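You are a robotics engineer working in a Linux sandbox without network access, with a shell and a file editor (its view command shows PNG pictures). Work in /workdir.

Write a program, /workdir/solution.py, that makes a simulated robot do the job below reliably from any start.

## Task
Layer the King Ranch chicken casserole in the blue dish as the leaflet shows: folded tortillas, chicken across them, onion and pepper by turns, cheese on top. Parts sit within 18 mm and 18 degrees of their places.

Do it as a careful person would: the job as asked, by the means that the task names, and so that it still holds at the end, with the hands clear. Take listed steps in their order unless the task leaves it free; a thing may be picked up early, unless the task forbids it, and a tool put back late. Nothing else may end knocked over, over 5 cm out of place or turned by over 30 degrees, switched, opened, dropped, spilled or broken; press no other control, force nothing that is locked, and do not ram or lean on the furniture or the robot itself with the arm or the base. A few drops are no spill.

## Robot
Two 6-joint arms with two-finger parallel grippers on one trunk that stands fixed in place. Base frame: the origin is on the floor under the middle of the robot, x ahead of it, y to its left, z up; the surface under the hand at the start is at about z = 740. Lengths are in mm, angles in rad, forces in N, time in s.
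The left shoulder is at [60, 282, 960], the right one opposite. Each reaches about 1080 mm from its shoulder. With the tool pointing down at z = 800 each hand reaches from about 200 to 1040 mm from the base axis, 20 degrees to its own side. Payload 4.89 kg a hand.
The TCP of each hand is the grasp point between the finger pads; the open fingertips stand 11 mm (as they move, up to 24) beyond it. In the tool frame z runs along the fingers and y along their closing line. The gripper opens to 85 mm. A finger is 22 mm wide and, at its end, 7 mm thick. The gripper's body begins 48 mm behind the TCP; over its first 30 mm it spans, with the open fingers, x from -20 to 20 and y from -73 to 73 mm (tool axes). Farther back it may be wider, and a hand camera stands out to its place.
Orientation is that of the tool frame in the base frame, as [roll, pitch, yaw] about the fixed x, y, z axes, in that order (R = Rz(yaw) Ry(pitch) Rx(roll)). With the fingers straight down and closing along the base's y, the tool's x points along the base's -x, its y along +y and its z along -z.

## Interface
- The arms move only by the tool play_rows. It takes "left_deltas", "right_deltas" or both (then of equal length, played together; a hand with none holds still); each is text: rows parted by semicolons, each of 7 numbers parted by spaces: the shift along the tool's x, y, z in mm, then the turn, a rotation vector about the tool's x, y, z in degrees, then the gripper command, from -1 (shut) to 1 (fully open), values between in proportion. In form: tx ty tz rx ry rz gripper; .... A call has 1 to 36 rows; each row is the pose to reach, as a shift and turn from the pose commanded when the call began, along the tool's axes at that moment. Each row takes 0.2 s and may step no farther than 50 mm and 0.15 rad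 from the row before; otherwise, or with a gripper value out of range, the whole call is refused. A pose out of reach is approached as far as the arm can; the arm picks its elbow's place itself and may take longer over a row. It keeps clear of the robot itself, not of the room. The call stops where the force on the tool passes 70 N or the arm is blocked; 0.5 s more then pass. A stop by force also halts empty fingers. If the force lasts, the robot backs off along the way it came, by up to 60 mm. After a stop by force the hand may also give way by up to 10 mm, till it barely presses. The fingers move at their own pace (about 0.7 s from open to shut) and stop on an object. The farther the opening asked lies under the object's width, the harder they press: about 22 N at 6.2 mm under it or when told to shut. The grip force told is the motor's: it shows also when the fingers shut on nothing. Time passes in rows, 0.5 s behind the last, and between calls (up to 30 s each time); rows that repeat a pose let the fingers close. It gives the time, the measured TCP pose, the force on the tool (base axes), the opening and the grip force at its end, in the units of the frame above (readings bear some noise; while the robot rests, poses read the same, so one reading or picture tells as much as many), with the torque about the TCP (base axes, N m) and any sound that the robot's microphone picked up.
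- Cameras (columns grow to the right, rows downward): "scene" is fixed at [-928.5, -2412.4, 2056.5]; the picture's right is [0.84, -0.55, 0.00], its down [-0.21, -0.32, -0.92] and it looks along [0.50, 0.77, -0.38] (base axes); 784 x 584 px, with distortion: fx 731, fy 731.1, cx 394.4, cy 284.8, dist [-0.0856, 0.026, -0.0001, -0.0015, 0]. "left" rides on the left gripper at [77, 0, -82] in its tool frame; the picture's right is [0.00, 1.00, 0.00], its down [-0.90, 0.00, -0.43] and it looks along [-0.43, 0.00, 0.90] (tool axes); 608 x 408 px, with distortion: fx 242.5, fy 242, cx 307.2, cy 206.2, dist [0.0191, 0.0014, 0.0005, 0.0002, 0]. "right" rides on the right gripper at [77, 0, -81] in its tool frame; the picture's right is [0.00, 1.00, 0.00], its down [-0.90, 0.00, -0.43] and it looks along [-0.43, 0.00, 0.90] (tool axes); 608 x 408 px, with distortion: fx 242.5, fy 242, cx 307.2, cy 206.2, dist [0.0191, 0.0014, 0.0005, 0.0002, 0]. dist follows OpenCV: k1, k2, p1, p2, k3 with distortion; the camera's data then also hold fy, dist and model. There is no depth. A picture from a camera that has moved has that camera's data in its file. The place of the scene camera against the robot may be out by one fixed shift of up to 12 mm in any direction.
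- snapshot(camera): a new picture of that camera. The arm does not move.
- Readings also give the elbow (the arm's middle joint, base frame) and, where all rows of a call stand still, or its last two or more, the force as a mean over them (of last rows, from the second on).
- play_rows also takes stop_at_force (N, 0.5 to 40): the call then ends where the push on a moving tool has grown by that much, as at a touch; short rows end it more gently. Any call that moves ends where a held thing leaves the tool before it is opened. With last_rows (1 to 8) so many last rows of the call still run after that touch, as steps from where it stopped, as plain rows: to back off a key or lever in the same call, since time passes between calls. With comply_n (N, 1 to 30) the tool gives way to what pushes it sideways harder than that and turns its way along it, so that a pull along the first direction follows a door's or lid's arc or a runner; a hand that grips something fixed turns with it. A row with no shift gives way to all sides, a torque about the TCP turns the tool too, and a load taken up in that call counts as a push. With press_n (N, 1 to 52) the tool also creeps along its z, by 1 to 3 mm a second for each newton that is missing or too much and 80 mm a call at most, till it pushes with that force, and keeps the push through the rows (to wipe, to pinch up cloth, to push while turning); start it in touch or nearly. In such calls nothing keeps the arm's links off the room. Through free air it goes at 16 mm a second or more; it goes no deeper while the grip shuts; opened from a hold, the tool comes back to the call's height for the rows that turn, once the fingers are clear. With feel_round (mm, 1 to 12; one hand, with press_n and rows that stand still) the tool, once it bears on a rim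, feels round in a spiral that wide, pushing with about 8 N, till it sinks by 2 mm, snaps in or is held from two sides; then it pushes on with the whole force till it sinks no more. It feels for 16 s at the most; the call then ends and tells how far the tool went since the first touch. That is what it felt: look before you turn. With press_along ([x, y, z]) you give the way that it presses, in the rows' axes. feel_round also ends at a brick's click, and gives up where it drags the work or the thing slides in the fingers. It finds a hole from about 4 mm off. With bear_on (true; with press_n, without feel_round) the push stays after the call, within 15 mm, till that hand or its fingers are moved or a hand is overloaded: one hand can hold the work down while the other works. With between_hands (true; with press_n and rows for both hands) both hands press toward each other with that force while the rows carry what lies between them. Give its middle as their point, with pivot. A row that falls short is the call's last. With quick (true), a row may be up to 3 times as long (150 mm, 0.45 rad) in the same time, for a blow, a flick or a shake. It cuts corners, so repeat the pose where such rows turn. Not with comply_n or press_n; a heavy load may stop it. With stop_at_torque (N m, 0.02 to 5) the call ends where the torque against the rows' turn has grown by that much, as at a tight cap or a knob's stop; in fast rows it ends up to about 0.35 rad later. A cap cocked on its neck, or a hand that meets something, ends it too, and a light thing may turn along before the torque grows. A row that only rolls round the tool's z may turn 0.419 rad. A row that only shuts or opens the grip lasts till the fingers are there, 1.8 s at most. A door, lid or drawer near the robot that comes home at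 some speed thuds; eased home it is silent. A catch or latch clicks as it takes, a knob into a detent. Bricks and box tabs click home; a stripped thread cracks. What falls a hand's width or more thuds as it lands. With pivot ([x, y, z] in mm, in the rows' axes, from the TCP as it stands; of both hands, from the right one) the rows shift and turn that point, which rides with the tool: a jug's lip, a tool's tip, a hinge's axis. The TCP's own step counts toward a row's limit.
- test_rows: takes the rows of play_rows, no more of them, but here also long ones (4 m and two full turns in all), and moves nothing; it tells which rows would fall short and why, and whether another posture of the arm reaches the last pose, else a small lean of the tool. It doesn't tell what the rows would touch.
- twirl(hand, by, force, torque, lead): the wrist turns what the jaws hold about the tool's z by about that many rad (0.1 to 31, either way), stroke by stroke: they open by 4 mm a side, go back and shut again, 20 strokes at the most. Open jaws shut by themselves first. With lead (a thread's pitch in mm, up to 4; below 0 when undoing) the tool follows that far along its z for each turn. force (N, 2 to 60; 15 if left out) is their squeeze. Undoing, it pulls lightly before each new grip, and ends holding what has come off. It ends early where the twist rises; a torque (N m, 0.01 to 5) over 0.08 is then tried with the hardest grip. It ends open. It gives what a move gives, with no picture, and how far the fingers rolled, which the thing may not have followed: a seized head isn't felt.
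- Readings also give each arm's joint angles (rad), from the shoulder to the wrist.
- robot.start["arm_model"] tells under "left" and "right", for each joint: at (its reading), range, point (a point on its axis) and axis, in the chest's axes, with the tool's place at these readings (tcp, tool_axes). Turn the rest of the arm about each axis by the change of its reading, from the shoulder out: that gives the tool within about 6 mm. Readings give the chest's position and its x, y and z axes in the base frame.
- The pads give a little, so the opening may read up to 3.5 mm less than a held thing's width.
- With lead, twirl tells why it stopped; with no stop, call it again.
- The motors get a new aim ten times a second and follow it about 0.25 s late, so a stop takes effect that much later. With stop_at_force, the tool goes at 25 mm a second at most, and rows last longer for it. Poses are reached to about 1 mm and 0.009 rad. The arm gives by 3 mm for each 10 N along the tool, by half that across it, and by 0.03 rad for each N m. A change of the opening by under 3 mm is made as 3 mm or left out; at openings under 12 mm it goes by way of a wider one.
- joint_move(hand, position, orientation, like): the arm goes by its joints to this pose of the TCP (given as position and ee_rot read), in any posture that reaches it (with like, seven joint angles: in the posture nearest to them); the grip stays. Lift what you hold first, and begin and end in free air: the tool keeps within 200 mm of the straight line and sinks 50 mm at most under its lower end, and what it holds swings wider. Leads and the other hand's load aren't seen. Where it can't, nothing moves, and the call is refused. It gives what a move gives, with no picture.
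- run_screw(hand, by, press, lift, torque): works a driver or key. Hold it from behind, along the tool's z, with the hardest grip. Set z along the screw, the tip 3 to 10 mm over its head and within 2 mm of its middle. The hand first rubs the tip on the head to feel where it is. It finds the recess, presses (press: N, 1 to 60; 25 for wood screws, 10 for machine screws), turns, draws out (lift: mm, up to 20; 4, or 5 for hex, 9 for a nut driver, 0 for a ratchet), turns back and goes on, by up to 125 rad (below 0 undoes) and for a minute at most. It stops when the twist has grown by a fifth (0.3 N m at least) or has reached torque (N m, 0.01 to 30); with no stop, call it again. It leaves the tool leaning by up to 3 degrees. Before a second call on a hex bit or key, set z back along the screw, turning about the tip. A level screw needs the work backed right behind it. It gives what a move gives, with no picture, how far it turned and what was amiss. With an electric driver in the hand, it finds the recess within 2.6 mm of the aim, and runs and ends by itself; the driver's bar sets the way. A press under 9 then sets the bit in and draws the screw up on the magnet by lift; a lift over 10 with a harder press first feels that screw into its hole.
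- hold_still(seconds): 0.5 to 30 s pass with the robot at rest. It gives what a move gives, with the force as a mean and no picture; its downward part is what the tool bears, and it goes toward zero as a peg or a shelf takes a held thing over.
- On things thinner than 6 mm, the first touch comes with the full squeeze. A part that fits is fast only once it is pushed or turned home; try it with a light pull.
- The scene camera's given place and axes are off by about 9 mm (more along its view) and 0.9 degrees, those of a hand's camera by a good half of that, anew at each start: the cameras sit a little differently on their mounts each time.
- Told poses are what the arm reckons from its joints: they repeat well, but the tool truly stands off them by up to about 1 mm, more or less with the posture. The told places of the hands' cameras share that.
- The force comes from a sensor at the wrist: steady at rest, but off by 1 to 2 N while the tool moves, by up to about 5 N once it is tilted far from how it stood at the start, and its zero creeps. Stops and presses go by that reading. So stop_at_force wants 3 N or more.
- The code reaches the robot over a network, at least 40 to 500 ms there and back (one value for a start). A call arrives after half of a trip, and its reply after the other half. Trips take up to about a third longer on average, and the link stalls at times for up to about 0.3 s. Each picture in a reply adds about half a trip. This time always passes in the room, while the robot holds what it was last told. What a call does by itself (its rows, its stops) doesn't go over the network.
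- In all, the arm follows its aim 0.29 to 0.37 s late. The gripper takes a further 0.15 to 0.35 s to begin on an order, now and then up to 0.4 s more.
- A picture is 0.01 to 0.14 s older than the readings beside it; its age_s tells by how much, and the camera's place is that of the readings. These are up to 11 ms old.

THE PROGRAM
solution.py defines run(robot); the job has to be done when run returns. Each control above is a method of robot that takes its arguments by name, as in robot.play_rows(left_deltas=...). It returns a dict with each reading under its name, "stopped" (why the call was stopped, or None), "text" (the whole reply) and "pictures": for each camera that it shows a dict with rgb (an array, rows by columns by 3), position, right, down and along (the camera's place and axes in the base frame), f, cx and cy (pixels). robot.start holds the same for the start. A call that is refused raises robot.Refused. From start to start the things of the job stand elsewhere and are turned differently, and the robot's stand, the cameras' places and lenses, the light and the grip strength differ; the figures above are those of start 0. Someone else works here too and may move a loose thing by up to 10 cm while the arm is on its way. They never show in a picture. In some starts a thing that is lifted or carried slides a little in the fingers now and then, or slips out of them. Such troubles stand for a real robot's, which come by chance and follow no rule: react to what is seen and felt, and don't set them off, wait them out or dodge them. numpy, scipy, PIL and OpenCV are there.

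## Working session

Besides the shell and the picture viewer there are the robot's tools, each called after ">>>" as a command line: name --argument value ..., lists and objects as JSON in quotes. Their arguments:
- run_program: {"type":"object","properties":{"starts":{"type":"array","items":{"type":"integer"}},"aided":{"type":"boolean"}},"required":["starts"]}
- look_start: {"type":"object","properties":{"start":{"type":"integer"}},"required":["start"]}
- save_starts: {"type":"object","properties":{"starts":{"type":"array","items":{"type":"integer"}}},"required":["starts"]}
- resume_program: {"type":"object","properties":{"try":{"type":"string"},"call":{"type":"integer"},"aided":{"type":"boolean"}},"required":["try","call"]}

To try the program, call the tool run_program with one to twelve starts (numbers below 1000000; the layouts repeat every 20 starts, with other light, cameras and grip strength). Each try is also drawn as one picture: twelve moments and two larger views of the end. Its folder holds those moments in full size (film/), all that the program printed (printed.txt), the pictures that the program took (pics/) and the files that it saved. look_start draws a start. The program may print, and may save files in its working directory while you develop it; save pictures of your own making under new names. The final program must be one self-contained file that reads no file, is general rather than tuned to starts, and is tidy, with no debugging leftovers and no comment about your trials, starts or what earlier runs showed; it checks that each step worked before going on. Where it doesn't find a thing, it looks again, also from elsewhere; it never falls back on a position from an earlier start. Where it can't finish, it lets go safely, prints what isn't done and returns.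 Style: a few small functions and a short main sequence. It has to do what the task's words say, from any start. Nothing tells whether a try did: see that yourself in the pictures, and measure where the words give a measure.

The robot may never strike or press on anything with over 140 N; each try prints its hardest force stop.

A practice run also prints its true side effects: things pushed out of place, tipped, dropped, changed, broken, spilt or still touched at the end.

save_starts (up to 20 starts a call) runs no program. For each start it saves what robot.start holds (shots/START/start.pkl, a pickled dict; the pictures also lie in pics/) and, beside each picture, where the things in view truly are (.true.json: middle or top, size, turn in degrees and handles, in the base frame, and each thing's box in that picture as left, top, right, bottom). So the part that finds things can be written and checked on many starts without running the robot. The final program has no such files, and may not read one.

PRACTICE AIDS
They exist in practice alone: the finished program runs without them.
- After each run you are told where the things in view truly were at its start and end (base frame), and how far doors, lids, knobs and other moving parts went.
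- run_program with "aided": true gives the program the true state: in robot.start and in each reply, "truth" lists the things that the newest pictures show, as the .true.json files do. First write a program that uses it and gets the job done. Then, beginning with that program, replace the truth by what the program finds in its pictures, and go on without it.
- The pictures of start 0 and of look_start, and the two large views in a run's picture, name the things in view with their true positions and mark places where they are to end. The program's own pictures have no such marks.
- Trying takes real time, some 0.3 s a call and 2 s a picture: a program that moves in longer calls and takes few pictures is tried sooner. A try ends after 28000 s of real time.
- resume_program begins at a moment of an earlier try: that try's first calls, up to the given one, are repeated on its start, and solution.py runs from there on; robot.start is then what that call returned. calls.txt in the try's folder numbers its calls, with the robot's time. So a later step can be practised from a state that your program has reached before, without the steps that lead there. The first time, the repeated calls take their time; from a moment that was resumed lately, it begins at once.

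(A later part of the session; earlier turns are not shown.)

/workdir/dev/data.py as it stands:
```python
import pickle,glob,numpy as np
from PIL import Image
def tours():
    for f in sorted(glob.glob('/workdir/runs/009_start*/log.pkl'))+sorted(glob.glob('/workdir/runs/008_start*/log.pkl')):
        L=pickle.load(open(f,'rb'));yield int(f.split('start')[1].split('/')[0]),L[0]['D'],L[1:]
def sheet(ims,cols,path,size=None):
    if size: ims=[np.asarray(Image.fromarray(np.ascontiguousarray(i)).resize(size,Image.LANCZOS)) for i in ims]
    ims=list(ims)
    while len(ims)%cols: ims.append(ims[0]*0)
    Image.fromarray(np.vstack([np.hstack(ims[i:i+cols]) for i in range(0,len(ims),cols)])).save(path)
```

```bash
cd /workdir/dev; cat p1_geom.py p2_shapes.py p3_see.py
```

```text
"""Layer the King Ranch chicken casserole in the blue dish, as the leaflet shows."""
from collections import namedtuple
from functools import lru_cache
from itertools import product

import cv2
import numpy as np
from scipy.ndimage import gaussian_filter1d
from scipy.spatial import cKDTree
from scipy.spatial.transform import Rotation

TABLE = 740.0
DOWN = np.diag([-1.0, 1.0, -1.0, 1.0])


# ---------------------------------------------------------------- geometry

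@lru_cache(maxsize=1024)
def turned(*angles):
    return Rotation.from_euler("ZYX", angles, degrees=True).as_matrix()


def pose(at=(0, 0, 0), yaw=0.0, pitch=0.0, roll=0.0):
    """A 4 x 4 pose from a position and turns in degrees about z, y and x."""
    matrix = np.eye(4)
    matrix[:3, :3], matrix[:3, 3] = turned(float(yaw), float(pitch), float(roll)), at
    return matrix


def twist(step):
    """A 4 x 4 pose from a shift (mm) and a rotation vector (degrees)."""
    matrix = pose(step[:3])
    matrix[:3, :3] = Rotation.from_rotvec(step[3:], degrees=True).as_matrix()
    return matrix


def untwist(matrix):
    return np.r_[matrix[:3, 3], Rotation.from_matrix(matrix[:3, :3]).as_rotvec(degrees=True)]


def carry(matrix, points):
    return points @ matrix[:3, :3].T + matrix[:3, 3]


def wrap(degrees):
    return (degrees + 180) % 360 - 180


def heading(vector):
    return np.degrees(np.arctan2(vector[1], vector[0]))


def unit(vectors):
    return vectors / np.maximum(np.linalg.norm(vectors, axis=-1, keepdims=True), 1e-9)


def tilt(matrix):
    return np.degrees(np.arccos(min(1.0, abs(matrix[2, 2]))))


def arc(radius, first, last, centre=(0, 0), count=24):
    angles = np.radians(np.linspace(first, last, count))
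    return np.c_[np.cos(angles), np.sin(angles)] * radius + centre


def rounded(length, width, radius=0.5):
    x, y = length / 2 - radius, width / 2 - radius
    corners = ((x, y), (-x, y), (-x, -y), (x, -y))
    return np.vstack([arc(radius, 90 * i, 90 * i + 90, c, 6) for i, c in enumerate(corners)])


def resample(corners, step):
    """Evenly spaced points round a closed polygon."""
    ring = np.vstack([corners, corners[:1]])
    run = np.r_[0, np.cumsum(np.linalg.norm(np.diff(ring, axis=0), axis=1))]
    at = np.linspace(0, run[-1], int(run[-1] / step), endpoint=False)
    return np.c_[np.interp(at, run, ring[:, 0]), np.interp(at, run, ring[:, 1])]


def outward(outline):
    """The normals of an anticlockwise outline."""
    along = unit(np.roll(outline, -1, 0) - np.roll(outline, 1, 0))
    return np.c_[along[:, 1], -along[:, 0]]


# ---------------------------------------------------------------- shapes

class Shape:
    """An outline in the x-y plane, extruded along z about its middle.

    profile lists the boxes (z, half length, lowest y, highest y) that the outline is scaled into
    for a body with rounded sides. tint weighs the logarithms of red, green and blue into a channel
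    in which the body is brighter than what lies round it.
    """

    def __init__(self, corners, height, tint=None, profile=None, hole=None):
        self.outline, self.height, self.tint = resample(corners, 2.0), height, tint
        (x, y), (half, high), low = self.outline.T, self.outline.max(0), self.outline[:, 1].min()
        levels = np.linspace(-height / 2, height / 2, 4)
        self.rings = np.array([np.c_[x * length / half, np.interp(y, (low, high), span), np.full(len(x), z)]
                               for z, length, *span in profile or [(z, half, low, high) for z in levels]])
        self.hull = np.vstack([np.insert(self.outline[::2], 2, z, 1) for z in levels])
        self.extent = np.abs(self.hull).max(0)
        self.origin = corners.min(0) - 30
        inside = np.zeros(np.ceil(np.ptp(corners, axis=0) * 2 + 120).astype(int)[::-1], np.uint8)
        polygons = [np.rint((p - self.origin) * 2).astype(np.int32) for p in (corners, hole) if p is not None]
        cv2.fillPoly(inside, polygons, 1)
        self.field = (cv2.distanceTransform(1 - inside, cv2.DIST_L2, 5)
                      - cv2.distanceTransform(inside, cv2.DIST_L2, 5)) / 2

    def gap(self, points):
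        """The distance of points from the body, negative inside and 30 mm at the most."""
        cells = np.rint((points[..., :2] - self.origin) * 2).astype(int)
        cells = np.clip(cells, 0, np.array(self.field.shape[::-1]) - 1)
        side, face = self.field[cells[..., 1], cells[..., 0]], np.abs(points[..., 2]) - self.height / 2
        outside = np.hypot(np.maximum(side, 0), np.maximum(face, 0))
        return np.minimum(outside + np.minimum(np.maximum(side, face), 0), 30)


class Food(Shape):
    """A kind of part.

    Its shades are the logarithms of its green and its blue over its red, less the sauce's. Its seats are
    where the jaws can take it: (a pose with y across the part, the width there, how poor a hold it is).
    The jaws close by pinch under that width, which gives a gentle grip of about 6 N.
    """

    def __init__(self, name, shades, pinch, seats, *args, **kwargs):
        super().__init__(*args, **kwargs)
        self.name, self.shades, self.pinch, self.seats = name, np.atleast_2d(shades), pinch, seats


class Solid:
    """A shape at a pose."""

    def __init__(self, shape, at):
        self.shape, self.pose = shape, at

    @property
    def centre(self):
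        return self.pose[:3, 3]

    def hull(self):
        return carry(self.pose, self.shape.hull)

    def gap(self, points):
        return self.shape.gap((points - self.centre) @ self.pose[:3, :3])

    def plan_gap(self, points):
        """The distance of points from the body as seen from above."""
        return self.gap(points * (1, 1, 0) + (0, 0, self.centre[2]))


def standing(part):
    return tilt(part.pose) > 55


def gap(points, solids):
    """The distance of each point from the table or the nearest of the solids."""
    nearest = np.minimum(points[..., 2] - TABLE, 30.0)
    for solid in solids:
        local = (points - solid.centre) @ solid.pose[:3, :3]
        near = (np.abs(local) < solid.shape.extent + 15).all(-1)
        if near.any():
            nearest[near] = np.minimum(nearest[near], solid.shape.gap(local[near]))
    return nearest


def oval(length, width, power):
    circle = arc(1, 0, 360, count=61)[:-1]
    return np.sign(circle) * np.abs(circle) ** (2 / power) * (length / 2, width / 2)


def seats(width, shifts, yaw=0, poorness=0):
    return [(pose(yaw=yaw) @ pose((x, 0, 0)), width, poorness + abs(x) / 6) for x in shifts]


# Each food has its length along x; onion and pepper bulge toward -y, a tortilla's flap opens to +y.
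PEPPER_OUTLINE = np.vstack([arc(74, 230, 310, (0, 61.5)), arc(65, 310, 230, (0, 61.5))])
PEPPER_SEATS = [(pose((0, 61.5, 0), turn) @ pose((0, -69.5, 0)), 9, abs(turn) / 8)
                for turn in (0, 12, -12, 24, -24, 34, -34)]
TORTILLA = Food("tortilla", (0.12, 0.16), 4, seats(50, (0, 15, -15, 30, -30, 44, -44)),
                np.vstack([arc(70.5, -21, 21), arc(70.5, 159, 201)]), 14, tint=(-3.0, 3.25, 0),
                profile=[(-6.2, 70.4, -23, 25.3), (-1.7, 67.7, -25.1, 25.1), (2, 62.5, -23.6, 22.5)])
CHICKEN = Food("chicken", (0.01, 0.0), 3.5, seats(45, (0, 10, -10, 20, -20)),
               oval(114.5, 46.4, 2.8), 18, tint=(2.4, -1.5, 0),
               profile=[(-8, 56.3, -22, 22), (-3, 57.3, -23.2, 23.2), (3, 57.3, -23.2, 23.2), (8, 54.3, -21, 21)])
ONION = Food("onion", (0.19, 0.42), 3.2, seats(44, (0, 6, -6)), arc(44, 180, 360, (0, 22)), 14, tint=(-2.0, 1.9, 0.4))
GREEN_PEPPER = Food("green pepper", (0.45, 0.07), 2, PEPPER_SEATS, PEPPER_OUTLINE, 14, tint=(-1.2, 1.5, -0.3))
RED_PEPPER = Food("red pepper", (-0.73, -0.6), 2, PEPPER_SEATS, PEPPER_OUTLINE, 14, tint=(1.2, -1.2, 0))
CHEESE = Food("cheese", [(-0.17, -0.7), (-0.06, -0.32)], 2.5,
              seats(50, (0, 13, -13, 26, -26)) + seats(76, (0, 12, -12), 90, 2),
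              rounded(76, 50), 10, tint=(0.9, 0.1, -0.8))
PEPPERS = (GREEN_PEPPER, RED_PEPPER)
FOODS = (TORTILLA, CHICKEN, ONION, *PEPPERS, CHEESE)

DISH = Shape(rounded(186, 286, 22), 72, tint=(-0.7, 0, 0.7), hole=rounded(166, 266, 12),
             profile=[(-36, 90, -140, 140), (-30, 93, -143, 143), (31, 93, -143, 143), (35, 91, -141, 141)])
SAUCE = Shape(rounded(166, 266, 12), 8, tint=(0.7, 0, -0.7), profile=[(4, 83, -133, 133)])
HANDLE = Shape(rounded(80, 26), 12)
BOARD = Shape(rounded(360, 820, 10), 14, tint=(1.5, -2.5, 0))
LEAFLET = Shape(rounded(297, 420), 80, tint=(-1, 0, 1.1), profile=[(40, 148.5, -210, 210)])

# The leaflet's layers: the height of the layer's underside over the dish's foot, and each
# part's x, y and turn about the dish's middle. Places next to a wall come first.
RECIPE = (
    (8, [(TORTILLA, 0, y, 0) for y in (96, -96, 32, -32)]),
    (22, [(CHICKEN, x, y, 90) for y in (62, -62) for x in (34, -34)]),
    (40, [(ONION, 0, 98, 0), (GREEN_PEPPER, 0, 49, 0), (ONION, 0, -98, 0), (RED_PEPPER, 0, -49, 0), (ONION, 0, 0, 0)]),
    (54, [(CHEESE, 0, y, 90) for y in (88, -88, 0)]),
)

FLANK = np.array([[0, 0, 1, 0], [1, 0, 0, 0], [0, 1, 0, 0], [0, 0, 0, 1.0]])
CAMERA_AT = np.array([77.0, 0.0, -82.0])
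HOUSING = np.vstack([np.insert(resample(rounded(166, 90), 10) + (22, 0), 2, z, 1) for z in (-74, -110, -160)]
                    + [np.insert(arc(70, 0, 345), 2, z, 1) for z in (-200, -250, -300)])


def fingertip(opening):
    """How far the fingertips stand beyond the TCP: they swing on 57.5 mm links."""
    return np.sqrt(57.5 ** 2 - (opening / 2 - 5.5) ** 2) - 33


@lru_cache(maxsize=None)
def fingers(opening):
    """The pads and their linkages in the tool frame, for a whole number of millimetres."""
    root = (opening / 2, fingertip(opening))
    pad = np.array([(0, 0), (0, -38), (12, -38), (12, -6.5), (7, -6), (7, 0)]) + root
    link = np.array([(0, -38), (-3, -46), (0, 0), (0, 0), (0, 0), (32, -52), (27, -44), (13, -38)]) + root
    link[2:5] = (5, -72), (5, -90), (67, root[1] - 95)
    shapes = Shape(pad, 22), Shape(link, 36)
    return [Solid(shape, pose(yaw=yaw) @ FLANK) for shape in shapes for yaw in (0, 180)]


@lru_cache(maxsize=None)
def hand(opening):
    """Points on the outside of the hand, in the tool frame."""
    corners = [(x, side * (opening / 2 + y), fingertip(opening) - z) for x in (-11, 0, 11) for side in (1, -1)
               for y, z in ((0, 0), (7, 0), (12, 6.5))]
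    points = np.vstack([finger.hull() for finger in fingers(opening)])
    return np.vstack([corners, points[(np.abs(points[:, 1]) > opening / 2 + 2) | (points[:, 2] > 0)], HOUSING])


# ---------------------------------------------------------------- seeing

class View:
    """A hand camera's picture, with the pose of the camera and the pixels that the hand hides."""

    def __init__(self, picture, tool, opening, correction, cast, bias=0):
        self.picture, self.cast = picture, cast
        self.told = pose(np.subtract(picture["position"], bias))
        self.told[:3, :3] = Rotation.from_matrix(
            np.c_[picture["right"], picture["down"], picture["along"]]).as_matrix()
        self.pose = self.told @ correction
        self.log = np.log(cv2.GaussianBlur(picture["rgb"].astype(np.float32), (0, 0), 0.8) + 10)
        hidden = np.zeros(self.log.shape[:2], np.uint8)
        for finger in fingers(round(opening)):
            hidden |= self.silhouette(finger.shape, tool @ finger.pose)[0]
        hidden[-45:] = 1
        self.clear = 1 - cv2.dilate(hidden, np.ones((15, 15), np.uint8), borderValue=1)

    def project(self, points, camera=None):
        camera = self.pose if camera is None else camera
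        local = (points - camera[:3, 3]) @ camera[:3, :3]
        x, y = np.moveaxis(np.clip(local[..., :2] / np.maximum(local[..., 2:], 1), -4, 4), -1, 0)
        lens, square = self.picture, x * x + y * y
        k1, k2, p1, p2, k3 = lens["dist"]
        scale = 1 + square * (k1 + square * (k2 + square * k3))
        return np.stack([lens["cx"] + lens["f"] * (x * scale + 2 * p1 * x * y + p2 * (square + 2 * x * x)),
                         lens["cy"] + lens["fy"] * (y * scale + 2 * p2 * x * y + p1 * (square + 2 * y * y))], -1)

    def shows(self, point):
        local = (point - self.pose[:3, 3]) @ self.pose[:3, :3]
        return 60 < local[2] < 600 and sample(self.clear, self.project(point)[None, None]).any()

    def colour(self, solid):
        """The solid's green and blue over its red, as logarithms; None where glare hides them."""
        inside = self.log[(self.silhouette(solid.shape, solid.pose)[0] & self.clear) > 0]
        unclipped = inside[inside.max(1) < np.log(258)]
        if len(unclipped) <= len(inside) * 0.4:
            return None
        return np.median(unclipped[:, 1:] - unclipped[:, :1], 0) - self.cast

    def channel(self, shape, pixels):
        """The pixels in the shape's tint, and what to take off them so that a food stands out from the blue dish."""
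        logs = sample(self.log, pixels)
        blue = np.maximum(logs[..., 2] - logs[..., 0] - np.float32(self.cast[1] + 0.65), 0)
        return logs @ np.float32(shape.tint), 5 * blue * (shape in FOODS)

    def silhouette(self, shape, at):
        """The mask that the shape covers, and the pixels of its skin."""
        rings = self.project(carry(at, shape.rings))
        mask = np.zeros(self.log.shape[:2], np.uint8)
        for share in np.linspace(0, len(rings) - 1, 5 * len(rings) - 4):
            lower, weight = int(share), share % 1
            ring = rings[lower] * (1 - weight) + rings[min(lower + 1, len(rings) - 1)] * weight
            cv2.fillPoly(mask, [np.rint(ring * 8).astype(np.int32)], 1, shift=3)
        return cv2.morphologyEx(mask, cv2.MORPH_CLOSE, np.ones((3, 3), np.uint8)), rings.reshape(-1, 2)


def sample(image, pixels):
    pixels = pixels.astype(np.float32)
    return cv2.remap(image, pixels[..., 0], pixels[..., 1], cv2.INTER_LINEAR, borderMode=cv2.BORDER_REPLICATE)


def in_sight(points, eye, solids):
    """Which points can be seen from the eye past the solids."""
    rays = points[:, None] + unit(eye - points)[:, None] * np.arange(6, 120, 4)[:, None]
    return gap(rays, solids).min(1) > 0.5


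class Edges:
    """Where a view shows the edges that a solid's silhouette should have, within reach (mm)."""

    def __init__(self, view, solid, reach, blockers):
        mask, pixels = view.silhouette(solid.shape, solid.pose)
        contours = cv2.findContours(mask, cv2.RETR_EXTERNAL, cv2.CHAIN_APPROX_NONE)[0]
        contour = max(contours, key=len)[::-1, 0].astype(float) if contours else np.zeros((1, 2))
        normals = outward(gaussian_filter1d(contour, 2, axis=0, mode="wrap"))[::3]
        nearest = cKDTree(pixels).query(contour[::3] + normals)[1]
        per_mm = view.picture["f"] / max((solid.centre - view.pose[:3, 3]) @ view.pose[:3, 2], 60)
        span = int(reach * per_mm) + 3
        steps = np.arange(-span, span + 1)
        lines = pixels[nearest, None] + normals[:, None] * steps[:, None]
        channel, blue = view.channel(solid.shape, lines)
        channel = gaussian_filter1d(channel - blue * (blue[:, span + 3, None] > 0), 0.7, axis=0, mode="wrap")
        clear = sample(view.clear, lines)
        fall = -gaussian_filter1d(channel, 1.0, axis=1, order=1, mode="nearest") * clear
        likely = np.maximum(fall, 0) * np.exp(-2 * (steps / span) ** 2)
        near_peak = np.abs(steps - steps[likely.argmax(1), None]) <= 2
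        weights = np.maximum(fall, 1e-6) ** 3 * near_peak
        shift = (weights * steps).sum(1) / weights.sum(1)
        anchors = solid.shape.rings.reshape(-1, 3)[nearest]
        seen = (clear[:, span] > 0) & (sample(view.clear, contour[None, ::3])[0] > 0)
        seen &= in_sight(carry(solid.pose, anchors), view.pose[:3, 3], blockers)
        self.view, self.share, self.grain = view, seen.mean() * (len(contour) > 30), max(1, per_mm / 1.3)
        self.anchors, self.normals = anchors[seen], normals[seen]
        self.found = (pixels[nearest] + normals * shift[:, None])[seen]
        self.strength = np.clip((fall * near_peak).max(1) / 0.04, 0, 1)[seen]

    def misfit(self, at, camera=None):
        return ((self.view.project(carry(at, self.anchors), camera) - self.found) * self.normals).sum(1) / self.grain


def solve(misfit, weights, values, slack, scale):
    """Robust least squares for values that are expected to lie within about slack of zero."""
    first = misfit(values)
    slopes = np.array([(misfit(values + 0.1 * step) - first) / 0.1 for step in np.eye(len(values))]).T
    prior, change = np.diag(4 / np.square(slack)), np.zeros(len(values))
    for softness in (3, 2, 1, 1):
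        trust = weights / (scale ** 2 + ((first + slopes @ change) / softness) ** 2) / 4
        change = -np.linalg.solve((slopes.T * trust) @ slopes + prior, slopes.T @ (trust * first) + prior @ values)
    return values + change


def fit(solid, views, blockers, slack, reaches=(12, 9, 6, 5, 4, 3, 3)):
    """The solid moved onto its edges in the views, and the share of its outline that agrees."""
    def moved(values):
        return solid.pose @ twist(values[:6])

    def misfit(values):
        at = moved(values)
        return np.concatenate([e.misfit(at) for e in edges]) + values[6]

    values = np.zeros(7)
    for reach in reaches:
        edges = [Edges(view, Solid(solid.shape, moved(values)), reach, blockers) for view in views]
        strength = np.concatenate([e.strength for e in edges])
        stiff = np.r_[1, 1, 1, 0.05, 0.05, 1, 1] if reach > 5 else 1
        values = solve(misfit, strength, values, np.r_[slack, 0.5] * stiff, 0.3 + reach / 4)
    agreement = (strength / (1 + (misfit(values) / 1.8) ** 4)).sum() / max(len(strength), 1)
    return Solid(solid.shape, moved(values)), agreement * min(1, max(e.share for e in edges) / 0.5)


def furniture(dish):
    """The dish's wall, sauce and handles, and the board that it stands on."""
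    parts = ((DISH, (0, 0, 36)), (SAUCE, (0, 0, 4)), (HANDLE, (0, 153, 60)), (HANDLE, (0, -153, 60)),
             (BOARD, (70, 0, -7)))
    return [Solid(shape, dish @ pose(at)) for shape, at in parts]


def calibrate(views, dish):
    """Fit the dish's place and the error of the camera's mount together to views of the dish."""
    def placed(values):
        return dish @ pose((*values[:2], 0), values[2])

    def misfit(values):
        solids, correction = furniture(placed(values)), twist(values[3:9])
        return np.concatenate([e.misfit(solids[i].pose, e.view.told @ correction) + values[9 + i]
                               for i, e in edges])

    values = np.zeros(11)
    for reach in (20, 20, 14, 9, 6, 4, 3, 2):
        wall, sauce, *rest = furniture(placed(values))
        for view in views:
            view.pose = view.told @ twist(values[3:9])
        edges = [(i, Edges(view, solid, reach, blockers)) for view in views
                 for i, (solid, blockers) in enumerate(((wall, rest[:2]), (sauce, [wall])))]
        strength = np.concatenate([e.strength for _, e in edges])
        values = solve(misfit, strength, values, np.r_[30, 30, 10, 7, 7, 12, 0.8, 0.8, 0.8, 1, 1], 0.3 + reach / 4)
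    return placed(values), twist(values[3:9]), np.mean(np.abs(misfit(values)) < 1.6)
```

```bash
cd /workdir/dev; cat p5_arm.py p6_plan.py; cat debug.py
```

```text
# ---------------------------------------------------------------- moving

CRUISE = TABLE + 102
WIDE = 85


class Stuck(Exception):
    """The job cannot go on."""


def lean_and_yaw(tool):
    """A tool's turn, split into its lean from straight down (a rotation vector) and its yaw."""
    axis = np.cross((0, 0, -1), tool[:3, 2])
    lean = unit(axis) * np.degrees(np.arctan2(np.linalg.norm(axis), -tool[2, 2]))
    return lean, heading((twist(np.r_[0, 0, 0, -lean]) @ tool @ DOWN)[:3, 0])


def line(start, goal, step=40.0):
    """Poses from start to goal, short enough apart for a row each."""
    move = untwist(np.linalg.inv(start) @ goal)
    count = int(max(np.linalg.norm(move[:3]) / step, np.linalg.norm(move[3:]) / 7)) + 1
    return [start @ twist(move * i / count) for i in range(1, count + 1)]


class Arm:
    """One arm with its gripper and its camera."""

    def __init__(self, robot, side):
        self.robot, self.side, self.sign = robot, side, 1 if side == "left" else -1
        self.base = np.add(robot.start["chest position"], (60, 420 * self.sign, 0))
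        self.rest = pose(self.base + (290, -30 * self.sign, 110)) @ DOWN
        self.correction, self.cast, self.bias = np.eye(4), np.zeros(2), np.zeros(3)
        self.wall, self.asked, self.load = np.inf, WIDE, None
        self.read(robot.start)

    def read(self, reply):
        self.pose = pose(reply[f"{self.side}_position"] - self.bias, *np.degrees(reply[f"{self.side}_ee_rot"][::-1]))
        self.opening, self.squeeze = reply[f"{self.side}_gripper_width"], reply[f"{self.side}_gripper_force"]

    def posture(self, tool):
        """Where the forearm ends, seen from the arm's base, the arm's bearing, and the wrist's roll."""
        centre = carry(tool, np.array([0, 0, -242.0])) - self.base
        bearing = np.arctan2(centre[1], centre[0]) + self.sign * np.arcsin(133.5 / max(np.hypot(*centre[:2]), 134))
        normal = np.array([-np.sin(bearing), np.cos(bearing), 0])
        link = unit(np.cross(tool[:3, 2], normal))
        roll = np.degrees(np.arctan2(link @ tool[:3, 1], -link @ tool[:3, 0]))
        return centre - 100 * link + 133.5 * self.sign * normal, np.degrees(bearing), roll

    def reaches(self, tool):
        end, _, roll = self.posture(tool)
        leftmost = max(end[1] + self.base[1], carry(tool, np.array([0, 0, -290.0]))[1])
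        return (np.linalg.norm(end) < 808 and np.hypot(*end[:2]) > 110 and abs(roll) < 163
                and leftmost < self.wall - 82 and end[2] + self.base[2] > CRUISE + 10)

    def gets_to(self, tool):
        """Whether the arm reaches a pose, and also the ways up from it, straight and along the fingers."""
        return all(map(self.reaches, (tool, pose((0, 0, 80)) @ tool, pose((0, 0, 50)) @ tool @ pose((0, 0, -40)))))

    def play(self, poses, **options):
        """Go through the poses; False if the arm was stopped on the way."""
        for first in range(0, len(poses), 36):
            here = np.linalg.inv(self.pose)
            rows = ";".join(" ".join(f"{value:.3f}" for value in (*untwist(here @ at), self.asked / 42.5 - 1))
                            for at in poses[first:first + 36])
            reply = self.robot.play_rows(**{f"{self.side}_deltas": rows}, **options)
            self.read(reply)
            if reply["stopped"]:
                return False
        return True

    def grip(self, opening):
        self.asked = min(opening, WIDE)
        self.play([self.pose] * 2)

    def holds(self, force=1.2):
        return self.squeeze > force and self.opening > self.asked + 0.3

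    def raised(self, tool):
        """The pose straight above this one at which hand and load pass over the dish."""
        points = hand(50) if self.load is None else np.vstack([hand(50), self.load.hull()])
        return pose((0, 0, max(0, CRUISE - carry(tool, points)[:, 2].min()))) @ tool

    def travel(self, goal):
        """Go up, across and down to the goal, turning the way that the wrist allows."""
        ends = np.array([np.r_[at[:3, 3], *lean_and_yaw(at)] for at in (self.raised(self.pose), self.raised(goal))])
        for end, at in zip(ends, (self.pose, goal)):
            _, bearing, roll = self.posture(at)
            end[6] = bearing - roll + wrap(end[6] - bearing + roll)
        change = ends[1] - ends[0]
        count = int(max(np.linalg.norm(change[:3]) / 42, (np.linalg.norm(change[3:6]) + abs(change[6])) / 7)) + 1
        across = [self.raised(twist(at[:6]) @ pose(yaw=at[6]) @ DOWN) for at in np.linspace(*ends, count + 1)]
        poses = line(self.pose, across[0]) + across + line(across[-1], goal) + [goal]
        return self.play(poses) and np.linalg.norm(self.pose[:3, 3] - goal[:3, 3]) < 12

    def ease(self, goal, slow=18.0, step=2.0):
        """Go straight to the goal, the last stretch slowly, stopping at a touch; tells how far short it ended."""
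        way = goal[:3, 3] - self.pose[:3, 3]
        near = pose(-unit(way) * min(slow, np.linalg.norm(way))) @ goal
        if not self.play(line(self.pose, near, 30) + line(near, goal, step) + [goal], stop_at_force=4):
            self.play([pose(-unit(way) * 1.5) @ self.pose] * 2)
        return np.linalg.norm(goal[:3, 3] - self.pose[:3, 3])

    def let_go(self, opening):
        """Open the jaws, back out along the fingers and rise."""
        self.grip(opening)
        self.load = None
        back = self.pose @ pose((0, 0, -28 - tilt(self.pose) / 4))
        self.play(line(self.pose, back, 7) + line(back, self.raised(back)))

    def set_down(self):
        """Empty the hand: a load that is still held is lowered until it touches, and let go."""
        if self.load and self.holds():
            height = carry(self.pose, self.load.hull())[:, 2].min() - TABLE
            self.ease(pose((0, 0, -height)) @ self.pose, slow=height)
            self.let_go(self.opening + 8)
        self.load = None

    def snapshot(self):
        picture = self.robot.snapshot(camera=self.side)["pictures"][self.side]
        return View(picture, self.pose, min(self.opening, WIDE), self.correction, self.cast, self.bias)

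    def look(self, point, stations):
        """Views of a point from camera stations (x, y, z from the point, yaw), leaning where reach is short."""
        views = []
        for *offset, yaw in stations:
            tools = [pose(point, pitch=pitch, roll=roll) @ pose(offset) @ pose(yaw=yaw) @ DOWN @ pose(-CAMERA_AT)
                     for pitch, roll in ((0, 0), (-10, 0), (0, 10), (-20, 0), (-10, 10), (-30, 0), (0, 20), (-20, 20))]
            tool = next((tool for tool in map(self.raised, tools) if self.reaches(tool)), None)
            if tool is not None:
                self.asked = WIDE
                self.travel(tool)
                views.append(self.snapshot())
        return views


# ---------------------------------------------------------------- planning

Grasp = namedtuple("Grasp", "cost tool width opening weak held goal")
Release = namedtuple("Release", "cost tool part")
LET_GO = 5
BUDGET = 50.0
TOLERANCE, NEARLY = 14, 45


def turns(place):
    """The poses in which a part fills a place: chicken and cheese may lie either way round."""
    return [place.pose, place.pose @ pose(yaw=180)] if place.shape in (CHICKEN, CHEESE) else [place.pose]


def miss(part, place):
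    """How far a part is from a place: the larger of millimetres, with height counted twice, and degrees."""
    if part.shape is not place.shape:
        return np.inf
    errors = [untwist(np.linalg.inv(at) @ part.pose) for at in turns(place)]
    return min(max(np.linalg.norm(error[:3] * (1, 1, 2)), np.linalg.norm(error[3:])) for error in errors)


def tightness(points, obstacles):
    """Infinite where the points touch something, and else the higher the less room they have."""
    nearest = gap(points, obstacles).min()
    if nearest < 0.4:
        return np.inf
    return 10 * max(0, 1.4 - nearest) + 1.5 * max(0, 6 - gap(points + (0, 0, 5), obstacles).min())


def around(at, solids):
    """The solids that a hand working at this pose could meet."""
    return [solid for solid in solids
            if np.linalg.norm(solid.centre - at[:3, 3]) < 130 + np.linalg.norm(solid.shape.extent)]


def plan_release(arm, held, width, goal, obstacles, budget=BUDGET):
    """The best way to let go of a held part at its goal: leaning, shifted or higher where room is short.

    A part that is held on edge is leant so far over, with its edge on the ground, that it falls flat.
    """
    to_tool = np.linalg.inv(held.pose)
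    along = (goal @ to_tool)[:3, 0]
    across = unit(np.cross((0, 0, 1), along))
    ways = (((32, -32, 40, -40), (0,), (1, 3)) if standing(held)
            else ((0, 5, -5, 10, -10, 15, -15, 20, -20), (0, 12, -12), (1.5, 4.5, 8, 12)))
    options = [(0.4 * abs(shift) + 0.06 * shift ** 2 + 0.25 * abs(lean) + 0.6 * abs(pitch) + 0.35 * drop,
                shift, lean, pitch, drop) for shift, lean, pitch, drop in product((0, 2.5, -2.5, 5, -5, 8, -8), *ways)]
    obstacles = around(goal, obstacles)
    if not standing(held) and abs(arm.posture(goal @ to_tool)[2]) > 165:
        return None
    best = Release(budget, None, None)
    for cost, shift, lean, pitch, drop in sorted(options):
        if cost >= best.cost:
            break
        part = Solid(held.shape, twist(np.r_[goal[:3, 3] + across * shift, along * lean + across * pitch])
                     @ pose(-goal[:3, 3]) @ goal)
        part.pose[2, 3] += goal[2, 3] - held.shape.height / 2 + drop - part.hull()[:, 2].min()
        tool = part.pose @ to_tool
        if arm.reaches(tool):
            cost += tightness(np.vstack([carry(tool, hand(min(round(width) + LET_GO, WIDE))), part.hull()]), obstacles)
            if cost < best.cost and arm.gets_to(tool):
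                best = Release(cost, tool, part)
    return best if best.part else None


@lru_cache(maxsize=None)
def grasp_options(shape, upright):
    """The ways to take a part, the best first, as (cost, seat, width, pitch, roll, depth, opening, flip, weak).

    upright is 0 for a part that lies flat, and 1 or -1 as its y points up or down.
    """
    def weakness(lack):
        return 0.3 * abs(lack) + 0.25 * max(0, lack - 2) ** 2 + 2 * max(0, lack + 2.5 - shape.height / 2)

    places, options = shape.seats, []
    if upright:
        places = [(pose(seat[:3, 3], roll=-90 * upright), shape.height,
                   0.3 * poorness + 0.4 * (12 - upright * seat[1, 3])) for seat, _, poorness in places]
    for (seat, width, poorness), pitch, roll, shallow, (spare, narrowness), flip in product(
            places, (0, 15, -15, 30, -30), (0, 4, -4, 8, -8, 12, -12, 17, -17, 24, -24), (-3, -1.5, *range(9)),
            ((14, 0), (9, 1.5), (6, 4)), (0, 180)):
        depth, step = shape.height / 2 - 2.5 - shallow, width / 2 * np.sin(np.radians(abs(roll)))
        if shallow + step < shape.height - 5:
            cost = poorness + 0.12 * abs(pitch) + 0.2 * abs(roll) + weakness(shallow + step) + weakness(shallow - step)
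            options.append((cost + narrowness, seat, width, pitch, roll, depth, min(width + spare, WIDE), flip,
                            shallow + step > shape.height / 2 - 2))
    return sorted(options, key=lambda option: option[0])


def plan_grasp(arm, part, obstacles, goals=(), budget=BUDGET):
    """The best way to take a part; with goals, the best from which it can also be laid at one of them."""
    best, releases, near = Grasp(budget, *[None] * 6), {}, around(part.pose, obstacles)
    upright = np.sign(part.pose[2, 1]) * standing(part)
    for cost, seat, width, pitch, roll, depth, opening, flip, weak in grasp_options(part.shape, upright):
        if cost >= best.cost:
            break
        into_seat = pose(yaw=flip) @ DOWN @ pose((0, 0, depth - fingertip(width)))
        tool = part.pose @ seat @ pose(pitch=pitch, roll=roll) @ into_seat
        tips = carry(tool, hand(width)[:18])
        if gap(tips, near).min() < 0.4 or not arm.reaches(tool):
            continue
        points = np.vstack([carry(tool, hand(opening)), tips])
        cost += 0.06 * tilt(tool) + tightness(points, near)
        way = [-tool[:3, 2] * back for back in (12, 25, 40)] + [(0, 0, up) for up in (12, 25, 45)]
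        if cost >= best.cost or not arm.gets_to(tool) or any(gap(points + step, near).min() < 0.4 for step in way):
            continue
        held = Solid(part.shape, np.linalg.inv(seat @ pose(pitch=pitch) @ into_seat))
        for goal in goals:
            key = id(seat), pitch, flip, round(depth / 2), id(goal)
            if key not in releases:
                releases[key] = plan_release(arm, held, width, goal, obstacles, best.cost - cost)
            if releases[key] and cost + releases[key].cost < best.cost:
                best = Grasp(cost + releases[key].cost, tool, width, opening, weak, held, goal)
        if not goals:
            best = Grasp(cost, tool, width, opening, weak, held, None)
    return best if best.held else None


def plan_press(arm, part, way, obstacles):
    """The pose in which the shut fingers, set on top of the part, can draw it that way; None if there is none."""
    top = carry(part.pose, part.shape.seats[0][0][:3, 3]) + (0, 0, part.shape.height / 2)
    bearing, steps = heading(top - arm.base), np.linspace(0, way, 8)[:, None]
    for lean, turn in product((0, 15, 30), (0, 180, 90, -90)):
        tool = (pose(top, bearing, -lean) @ pose(yaw=heading(part.pose[:3, 0]) - bearing + turn) @ DOWN
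                @ pose((0, 0, -fingertip(0) - lean / 7)))
        if (arm.gets_to(tool) and arm.gets_to(pose(way) @ tool)
                and gap(carry(tool, hand(0)) + steps, obstacles).min() > 2):
            return tool
    return None


def plan_drag(arm, part, place, obstacles):
    """For a part that is hard to take: the fingers' pose on it and the way to draw it to its place, or else clear."""
    near, hull = around(part.pose, obstacles), part.hull() + (0, 0, 4)
    home, level = (place.centre - part.centre) * (1, 1, 0), pose(place.centre, heading(part.pose[:3, 0]))
    if 8 < np.linalg.norm(home) < NEARLY and miss(Solid(part.shape, level), place) < TOLERANCE:
        return plan_press(arm, part, home, near), home
    best, least, touching = (None, None), 20, min(gap(hull, near).min(), 1) - 1
    for length, direction in product((25, 45, 70), range(0, 360, 30)):
        way = pose(yaw=direction)[:3, 0] * length
        tool = plan_press(arm, part, way, near)
        if tool is not None and gap(hull + np.linspace(0, way, 8)[:, None], near).min() > touching:
            grasp = plan_grasp(arm, Solid(part.shape, pose(way) @ part.pose), obstacles, budget=least - length / 20)
            if grasp and not grasp.weak:
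                best, least = (tool, way), grasp.cost + length / 20
    return best


# ---- development harness
import pickle, time, traceback, io
from PIL import Image
import builtins
OUT=open('log.txt','w')
def print(*a): builtins.print(*a,file=OUT,flush=True)
LOG=[];STATE={'tag':'','truth':None,'t':0}
np.set_printoptions(precision=1,suppress=True,linewidth=200)
KIND={'folded tortilla':TORTILLA,'chicken piece':CHICKEN,'half onion slice':ONION,'green pepper strip':GREEN_PEPPER,'red pepper strip':RED_PEPPER,'cheese slice':CHEESE}
def P(so): return None if so is None else '%s@%s y%.0f t%.0f'%(so.shape.name,so.centre-STATE.get('D',0),heading(so.pose[:3,0]),tilt(so.pose))
def ser(parts): return [(p.shape.name,p.pose.copy()) for p in parts]
class Proxy:
    def __init__(s,r): s.r=r;s.start=r.start;s.Refused=r.Refused;s.n=0
    def play_rows(s,**k):
        o=s.r.play_rows(**k);s.n+=1;STATE['t']=o['time_s'];STATE['n']=s.n
        side='left' if 'left_deltas' in k else 'right'
        if o['stopped']: print('   STOP',s.n,STATE['tag'],o['stopped'][:70],o[side+'_position'],o[side+'_wrist_force'],o[side+'_gripper_width'],o[side+'_gripper_force'])
        return o
    def snapshot(s,**k):
        o=s.r.snapshot(**k);s.n+=1;STATE['truth']=o.get('truth');return o
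def wrapm(cls,name,after):
    f=getattr(cls,name)
    def g(self,*a,**k):
        old=STATE['tag']
        if cls is Kitchen: STATE['tag']=name
        t0=time.process_time()
        try: r=f(self,*a,**k)
        finally: STATE['tag']=old
        STATE['cpu']=time.process_time()-t0
        after(self,r,*a,**k);return r
    setattr(cls,name,g)
def snap(arm,v):
    if arm.load and STATE['truth']:
        so=Solid(arm.load.shape,arm.pose@arm.load.pose);T=[t for t in STATE['truth'] if KIND.get(t['name']) is so.shape]
        if T:
            t=min(T,key=lambda t:np.linalg.norm(so.centre-t['centre']));e=(t['centre']-so.centre)@arm.pose[:3,:3]
            print('   inhand err',e,'yaw %.0f'%wrap(2*(t['yaw']+(0 if so.shape in(CHICKEN,CHEESE) else 90)-heading(so.pose[:3,0]))).__mul__(.5),'tilt',t['tilt'],'%.0f'%tilt(so.pose),'SLID' if np.linalg.norm(e)>4 else '')
    K=STATE['K'];pic=dict(v.picture)
    LOG.append(dict(tag=STATE['tag'],n=STATE.get('n'),side=arm.side,pic=pic,T=arm.pose.copy(),w=arm.opening,corr=arm.correction,cast=arm.cast.copy(),bias=arm.bias,truth=STATE['truth'],dish=K.dish,
        load=arm.load and ser([arm.load])[0],parts=ser(K.parts),done=ser(K.fixed[6:]),leaflet=K.fixed[5].pose if len(K.fixed)>5 else None))
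def terr(so):
    T=[t for t in STATE['truth'] or [] if KIND.get(t['name']) is so.shape]
    if not T: return ''
    t=min(T,key=lambda t:np.linalg.norm(so.centre-t['centre']));return 'err %s tilt %s'%(so.centre-t['centre'],t['tilt'])
def ready(K,r):
    STATE['D']=K.dish[:3,3]*(1,1,0);print('dish',untwist(K.dish),'bias',K.arms[1].bias,'leaflet',K.fixed[5].centre,'parts',len(K.parts),[sum(p.shape is f for p in K.parts) for f in FOODS],'cpu %.0f'%STATE['cpu'])
wrapm(Arm,'snapshot',snap)
wrapm(Arm,'grip',lambda a,r,w:print('   grip %.1f -> %.1f %.1fN'%(w,a.opening,a.squeeze)))
wrapm(Arm,'ease',lambda a,r,g,**k:r>1.5 and print('   ease short %.1f'%r))
wrapm(Arm,'travel',lambda a,r,g:r or print('   TRAVEL failed',a.side,g[:3,3],a.pose[:3,3]))
wrapm(Kitchen,'get_ready',ready)
wrapm(Kitchen,'plan',lambda K,r,parts,place:print('  plan',len(parts),P(place),'->',r and '%s cost %.1f open %d tilt %.0f held %s %s'%(r[1].side,r[2].cost,r[2].opening,tilt(r[2].tool),r[2].held.centre,'REGRASP' if r[2].goal is None else ''),'cpu %.0f'%STATE['cpu']))
wrapm(Kitchen,'examine',lambda K,r,arm,part:print('#%d t=%.0f examine'%(STATE['n'],STATE['t']),P(r) if r else 'GONE '+P(part),r and '%.2f'%r.sure,r and terr(r)))
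wrapm(Kitchen,'pick',lambda K,r,*a:print('  pick',r,'last %.2f %.1f'%getattr(K,'last',(0,0))))
wrapm(Kitchen,'put',lambda K,r,*a:print('  put',P(r)))
wrapm(Kitchen,'drag',lambda K,r,p,pl:print('  DRAG',r,P(p),'cpu %.0f'%STATE['cpu']))
wrapm(Kitchen,'deliver',lambda K,r,*a:None)
wrapm(Kitchen,'note',lambda K,r,*a,**k:k.get('astray') and print('  ASTRAY',k.get('inside'),[P(p)+' %.2f '%p.sure+terr(p) for p in r if p.shape in [q.shape for q in K.places]],'cpu %.0f'%STATE['cpu']))
_fl=find_load
def find_load(v,t,load):
    r=_fl(v,t,load)
    if r is not load: print('   SLIDE seen',r.centre-load.centre)
    return r
wrapm(Kitchen,'search',lambda K,r,*a:print('  SEARCH',[sum(p.shape is f for p in K.parts) for f in FOODS]))
def insp(K,r,*a,**k):
    print('  seen',' | '.join('%s %d %d %d y%.0f t%.0f'%(p.shape.name[:3],*np.rint(p.centre-STATE['D']),heading(p.pose[:3,0]),tilt(p.pose)) for p in K.parts if K.in_dish(p)))
    T=[t for t in STATE['truth'] or [] if t['name'] in KIND and np.all(np.abs(np.array(t['centre'])-STATE['D'])[:2]<(95,145))]
    if T and K.parts:
        T=[t for t in T if KIND[t['name']] in [p.shape for p in K.parts if K.in_dish(p)]]
        print('  truth',' | '.join('%s %d %d %d y%d t%d'%(t['name'][:3],*np.rint(np.array(t['centre'])-STATE['D']),t['yaw'],t['tilt']) for t in T))
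wrapm(Kitchen,'inspect',insp)
wrapm(Kitchen,'__init__',lambda K,r,robot:STATE.update(K=K))
_run=run
def run(robot):
    try: _run(Proxy(robot))
    except Exception: print(traceback.format_exc())
    K=STATE['K']
    try:
        K.use(K.busy).look(K.dish[:3,3],HIGH);K.clear_hands()
        T=[t for t in STATE['truth'] or [] if t['name'] in KIND];bad=[];worst=0
        for h,layer in RECIPE:
            for sh,x,y,yaw in layer:
                pl=K.dish@pose((x,y,h+sh.height/2),yaw);c=[t for t in T if KIND[t['name']] is sh]
                if not c: bad.append(sh.name);continue
                t=min(c,key=lambda t:np.linalg.norm(pl[:3,3]-t['centre']));d=np.linalg.norm(pl[:3,3]-t['centre'])
                a=wrap(t['yaw']+90);a=wrap(2*a)/2 if sh in(CHICKEN,CHEESE) else a
                if max(d,abs(a),t['tilt'])>12: bad.append('%s %.0f %.0f %.0f'%(sh.name,d,a,t['tilt']))
                worst=max(worst,d,abs(a),t['tilt'])
        print('RESULT worst %.0f'%worst,bad)
    except Exception: print(traceback.format_exc())
    print('END t=%.0f cpu=%.0f'%(STATE['t'],time.process_time()))
    pickle.dump(LOG,open('log.pkl','wb'))
```

```bash
cd /workdir; grep -n -E "FAULT|SEARCH|GONE|RESULT|STOP" runs/020_start27/log.txt | cut -c1-220; echo; cat dev/kit.py; cat dev/lib.py | head -60; cat dev/fault.py
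```

```text
48:  FAULT dropped at [ -19.7 -137.9  867.7]
205:RESULT worst 24 ['tortilla 24 -4 0']

import sys,time
from lib import *
from PIL import Image
class R: start={'chest position':[0,0,960],**{s+k:v for s in('left','right') for k,v in (('_position',np.zeros(3)),('_ee_rot',np.zeros(3)),('_gripper_width',85),('_gripper_force',0))}}
def kit(l):
    K=Kitchen(R);K.dish=l['dish'];K.fixed=furniture(K.dish)+[Solid(LEAFLET,l['leaflet'])]+des(l['done']);K.parts=des(l['parts']);K.arms[1].wall=K.dish[1,3]+630
    h,layer=RECIPE[{0:0,4:1,8:2,13:3,16:3}[len(l['done'])]];K.places=[Solid(shape,K.dish@pose((x,y,h+shape.height/2),yaw)) for shape,x,y,yaw in layer];return K
def ready_views(L):
    l=[x for x in L if x['tag']!='get_ready'][0];G=[x for x in L if x['tag']=='get_ready'][1:]
    last={s:[x for x in L if x['side']==s and x['tag']!='get_ready'] for s in('left','right')}
    V=[]
    for x in G:
        if not last[x['side']]: continue
        z=last[x['side']][0];V.append(View(x['pic'],pose(-z['bias'])@x['T'],min(x['w'],85),z['corr'],z['cast'],z['bias']))
    return V,l['dish'],l
import glob,os
for _f in sorted(glob.glob('/workdir/dev/p[0-9]_*.py')): exec(compile(open(_f).read(),_f,'exec'))
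from data import *
def mk(l,corr=(np.eye(4),0)):
    T=l['T'] if 'T' in l else np.vstack([np.c_[l['R'],l['p']],[0,0,0,1]])
    return View(l['pic'],T,l['w'],*corr)
def draw(view,solids,z=1,col=(0,255,0),dim=True):
    im=view.picture['rgb'].astype(np.float32)
    im=np.clip(im*min(2,200/np.percentile(im,97)),0,255).astype(np.uint8)
    if dim: im[view.clear==0]=im[view.clear==0]*0.7+np.array([0,0,60])
    im=cv2.resize(im,None,fx=z,fy=z,interpolation=cv2.INTER_CUBIC)
    for s in solids:
        m,_=view.silhouette(s.shape,s.pose)
        for c in cv2.findContours(m,cv2.RETR_EXTERNAL,cv2.CHAIN_APPROX_NONE)[0]:
            for p in c[::3,0]: cv2.circle(im,(int((p[0]+.5)*z),int((p[1]+.5)*z)),max(0,z-1),col,-1)
    return im[::-1,::-1].copy()
KIND={'folded tortilla':TORTILLA,'chicken piece':CHICKEN,'half onion slice':ONION,'green pepper strip':GREEN_PEPPER,'red pepper strip':RED_PEPPER,'cheese slice':CHEESE}
NAME={v:k for k,v in KIND.items()}
def tsolid(t):
    sh=KIND[t['name']]
    return Solid(sh,pose(t['centre'],t['yaw']+(90 if sh not in(CHICKEN,CHEESE) else 0)))
def alltruth(L):
    seen={}
    for l in L:
        for t in l['truth']:
            if t['name'] in KIND: seen.setdefault((t['name'],tuple(np.round(np.array(t['centre'])/1))),t)
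    return list(seen.values())
np.set_printoptions(precision=1,suppress=True,linewidth=200)
def closeups():
    C=pickle.load(open('/workdir/dev/corr.pkl','rb'))
    for s,D,L in tours():
        F=furniture(pose(D-[0,0,8]));G={}
        for l in L:
            if l['tag'][0]=='close': G.setdefault((l['side'],l['tag'][1],tuple(l['tag'][2])),[]).append(l)
        for (side,name,c),ls in G.items():
            ts=[t for t in ls[0]['truth'] if t['name']==name]
            if not ts: continue
            t=min(ts,key=lambda t:np.linalg.norm(np.subtract(t['centre'],c)))
            if np.linalg.norm(np.subtract(t['centre'],c))>5: continue
            yield s,side,t,[mk(l,C[s,side]) for l in ls],F
def crop(v,solids,centre,r=75,z=3,dim=False):
    im=draw(v,[],z,dim=dim)[::-1,::-1].copy()
    for so in solids:
        m,px=v.silhouette(so.shape,so.pose)
        for c in cv2.findContours(m,cv2.RETR_EXTERNAL,cv2.CHAIN_APPROX_NONE)[0]:
            for p in c[::3,0]: cv2.circle(im,(int((p[0]+.5)*z),int((p[1]+.5)*z)),1,(0,255,255),-1)
    u,w=(v.project(np.array(centre,float))*z).astype(int);R=r*z
    im=np.pad(im,((R,R),(R,R),(0,0)));u=np.clip(u,0,608*z);w=np.clip(w,0,408*z)
    return im[w:w+2*R,u:u+2*R][::-1,::-1].copy()
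def mv(l):
    return View(l['pic'],l['T'],min(l['w'],85),l['corr'],l['cast'],l['bias'])
FN={f.name:f for f in FOODS}
def des(ps): return [Solid(FN[n],p) for n,p in ps]
def runlog(name): return pickle.load(open('/workdir/runs/%s/log.pkl'%name,'rb'))

# ---- fault injection
import random
_travel=Arm.travel
RNG=[None]
def travel(self,goal):
    K=STATE['K']
    if RNG[0] is None: RNG[0]=random.Random(int(1000*self.pose[0,3]+self.opening*77)+int(K.arms[1].pose[1,3]*100))
    R=RNG[0]
    if self.load and STATE['tag']=='put' and self.holds() and K.fixed[1].plan_gap(goal[:3,3])<0 and K.fixed[1].plan_gap(self.pose[:3,3])>29.9 and not STATE.get('skip') and R.random()<0.4:
        a,b=self.raised(self.pose),goal
        fs=[f for f in np.linspace(0,1,60) if K.fixed[1].plan_gap(a[:3,3]*(1-f)+b[:3,3]*f)<29.9 or f>0.999]
        f=R.uniform(max(0,fs[0]-0.15),1)
        mid=a@twist(untwist(np.linalg.inv(a)@b)*f)
        if not self.reaches(mid): mid=pose(mid[:3,3]-b[:3,3])@b
        _travel(self,self.raised(mid));ask=self.asked;self.asked=min(85,ask+25);self.play([self.pose]*3);self.grip(ask)
        print('  FAULT dropped at',self.pose[:3,3]-STATE['D']);STATE['skip']=True
        return False
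    if self.load and STATE['tag']=='put': STATE['skip']=False
    return _travel(self,goal)
Arm.travel=travel
```

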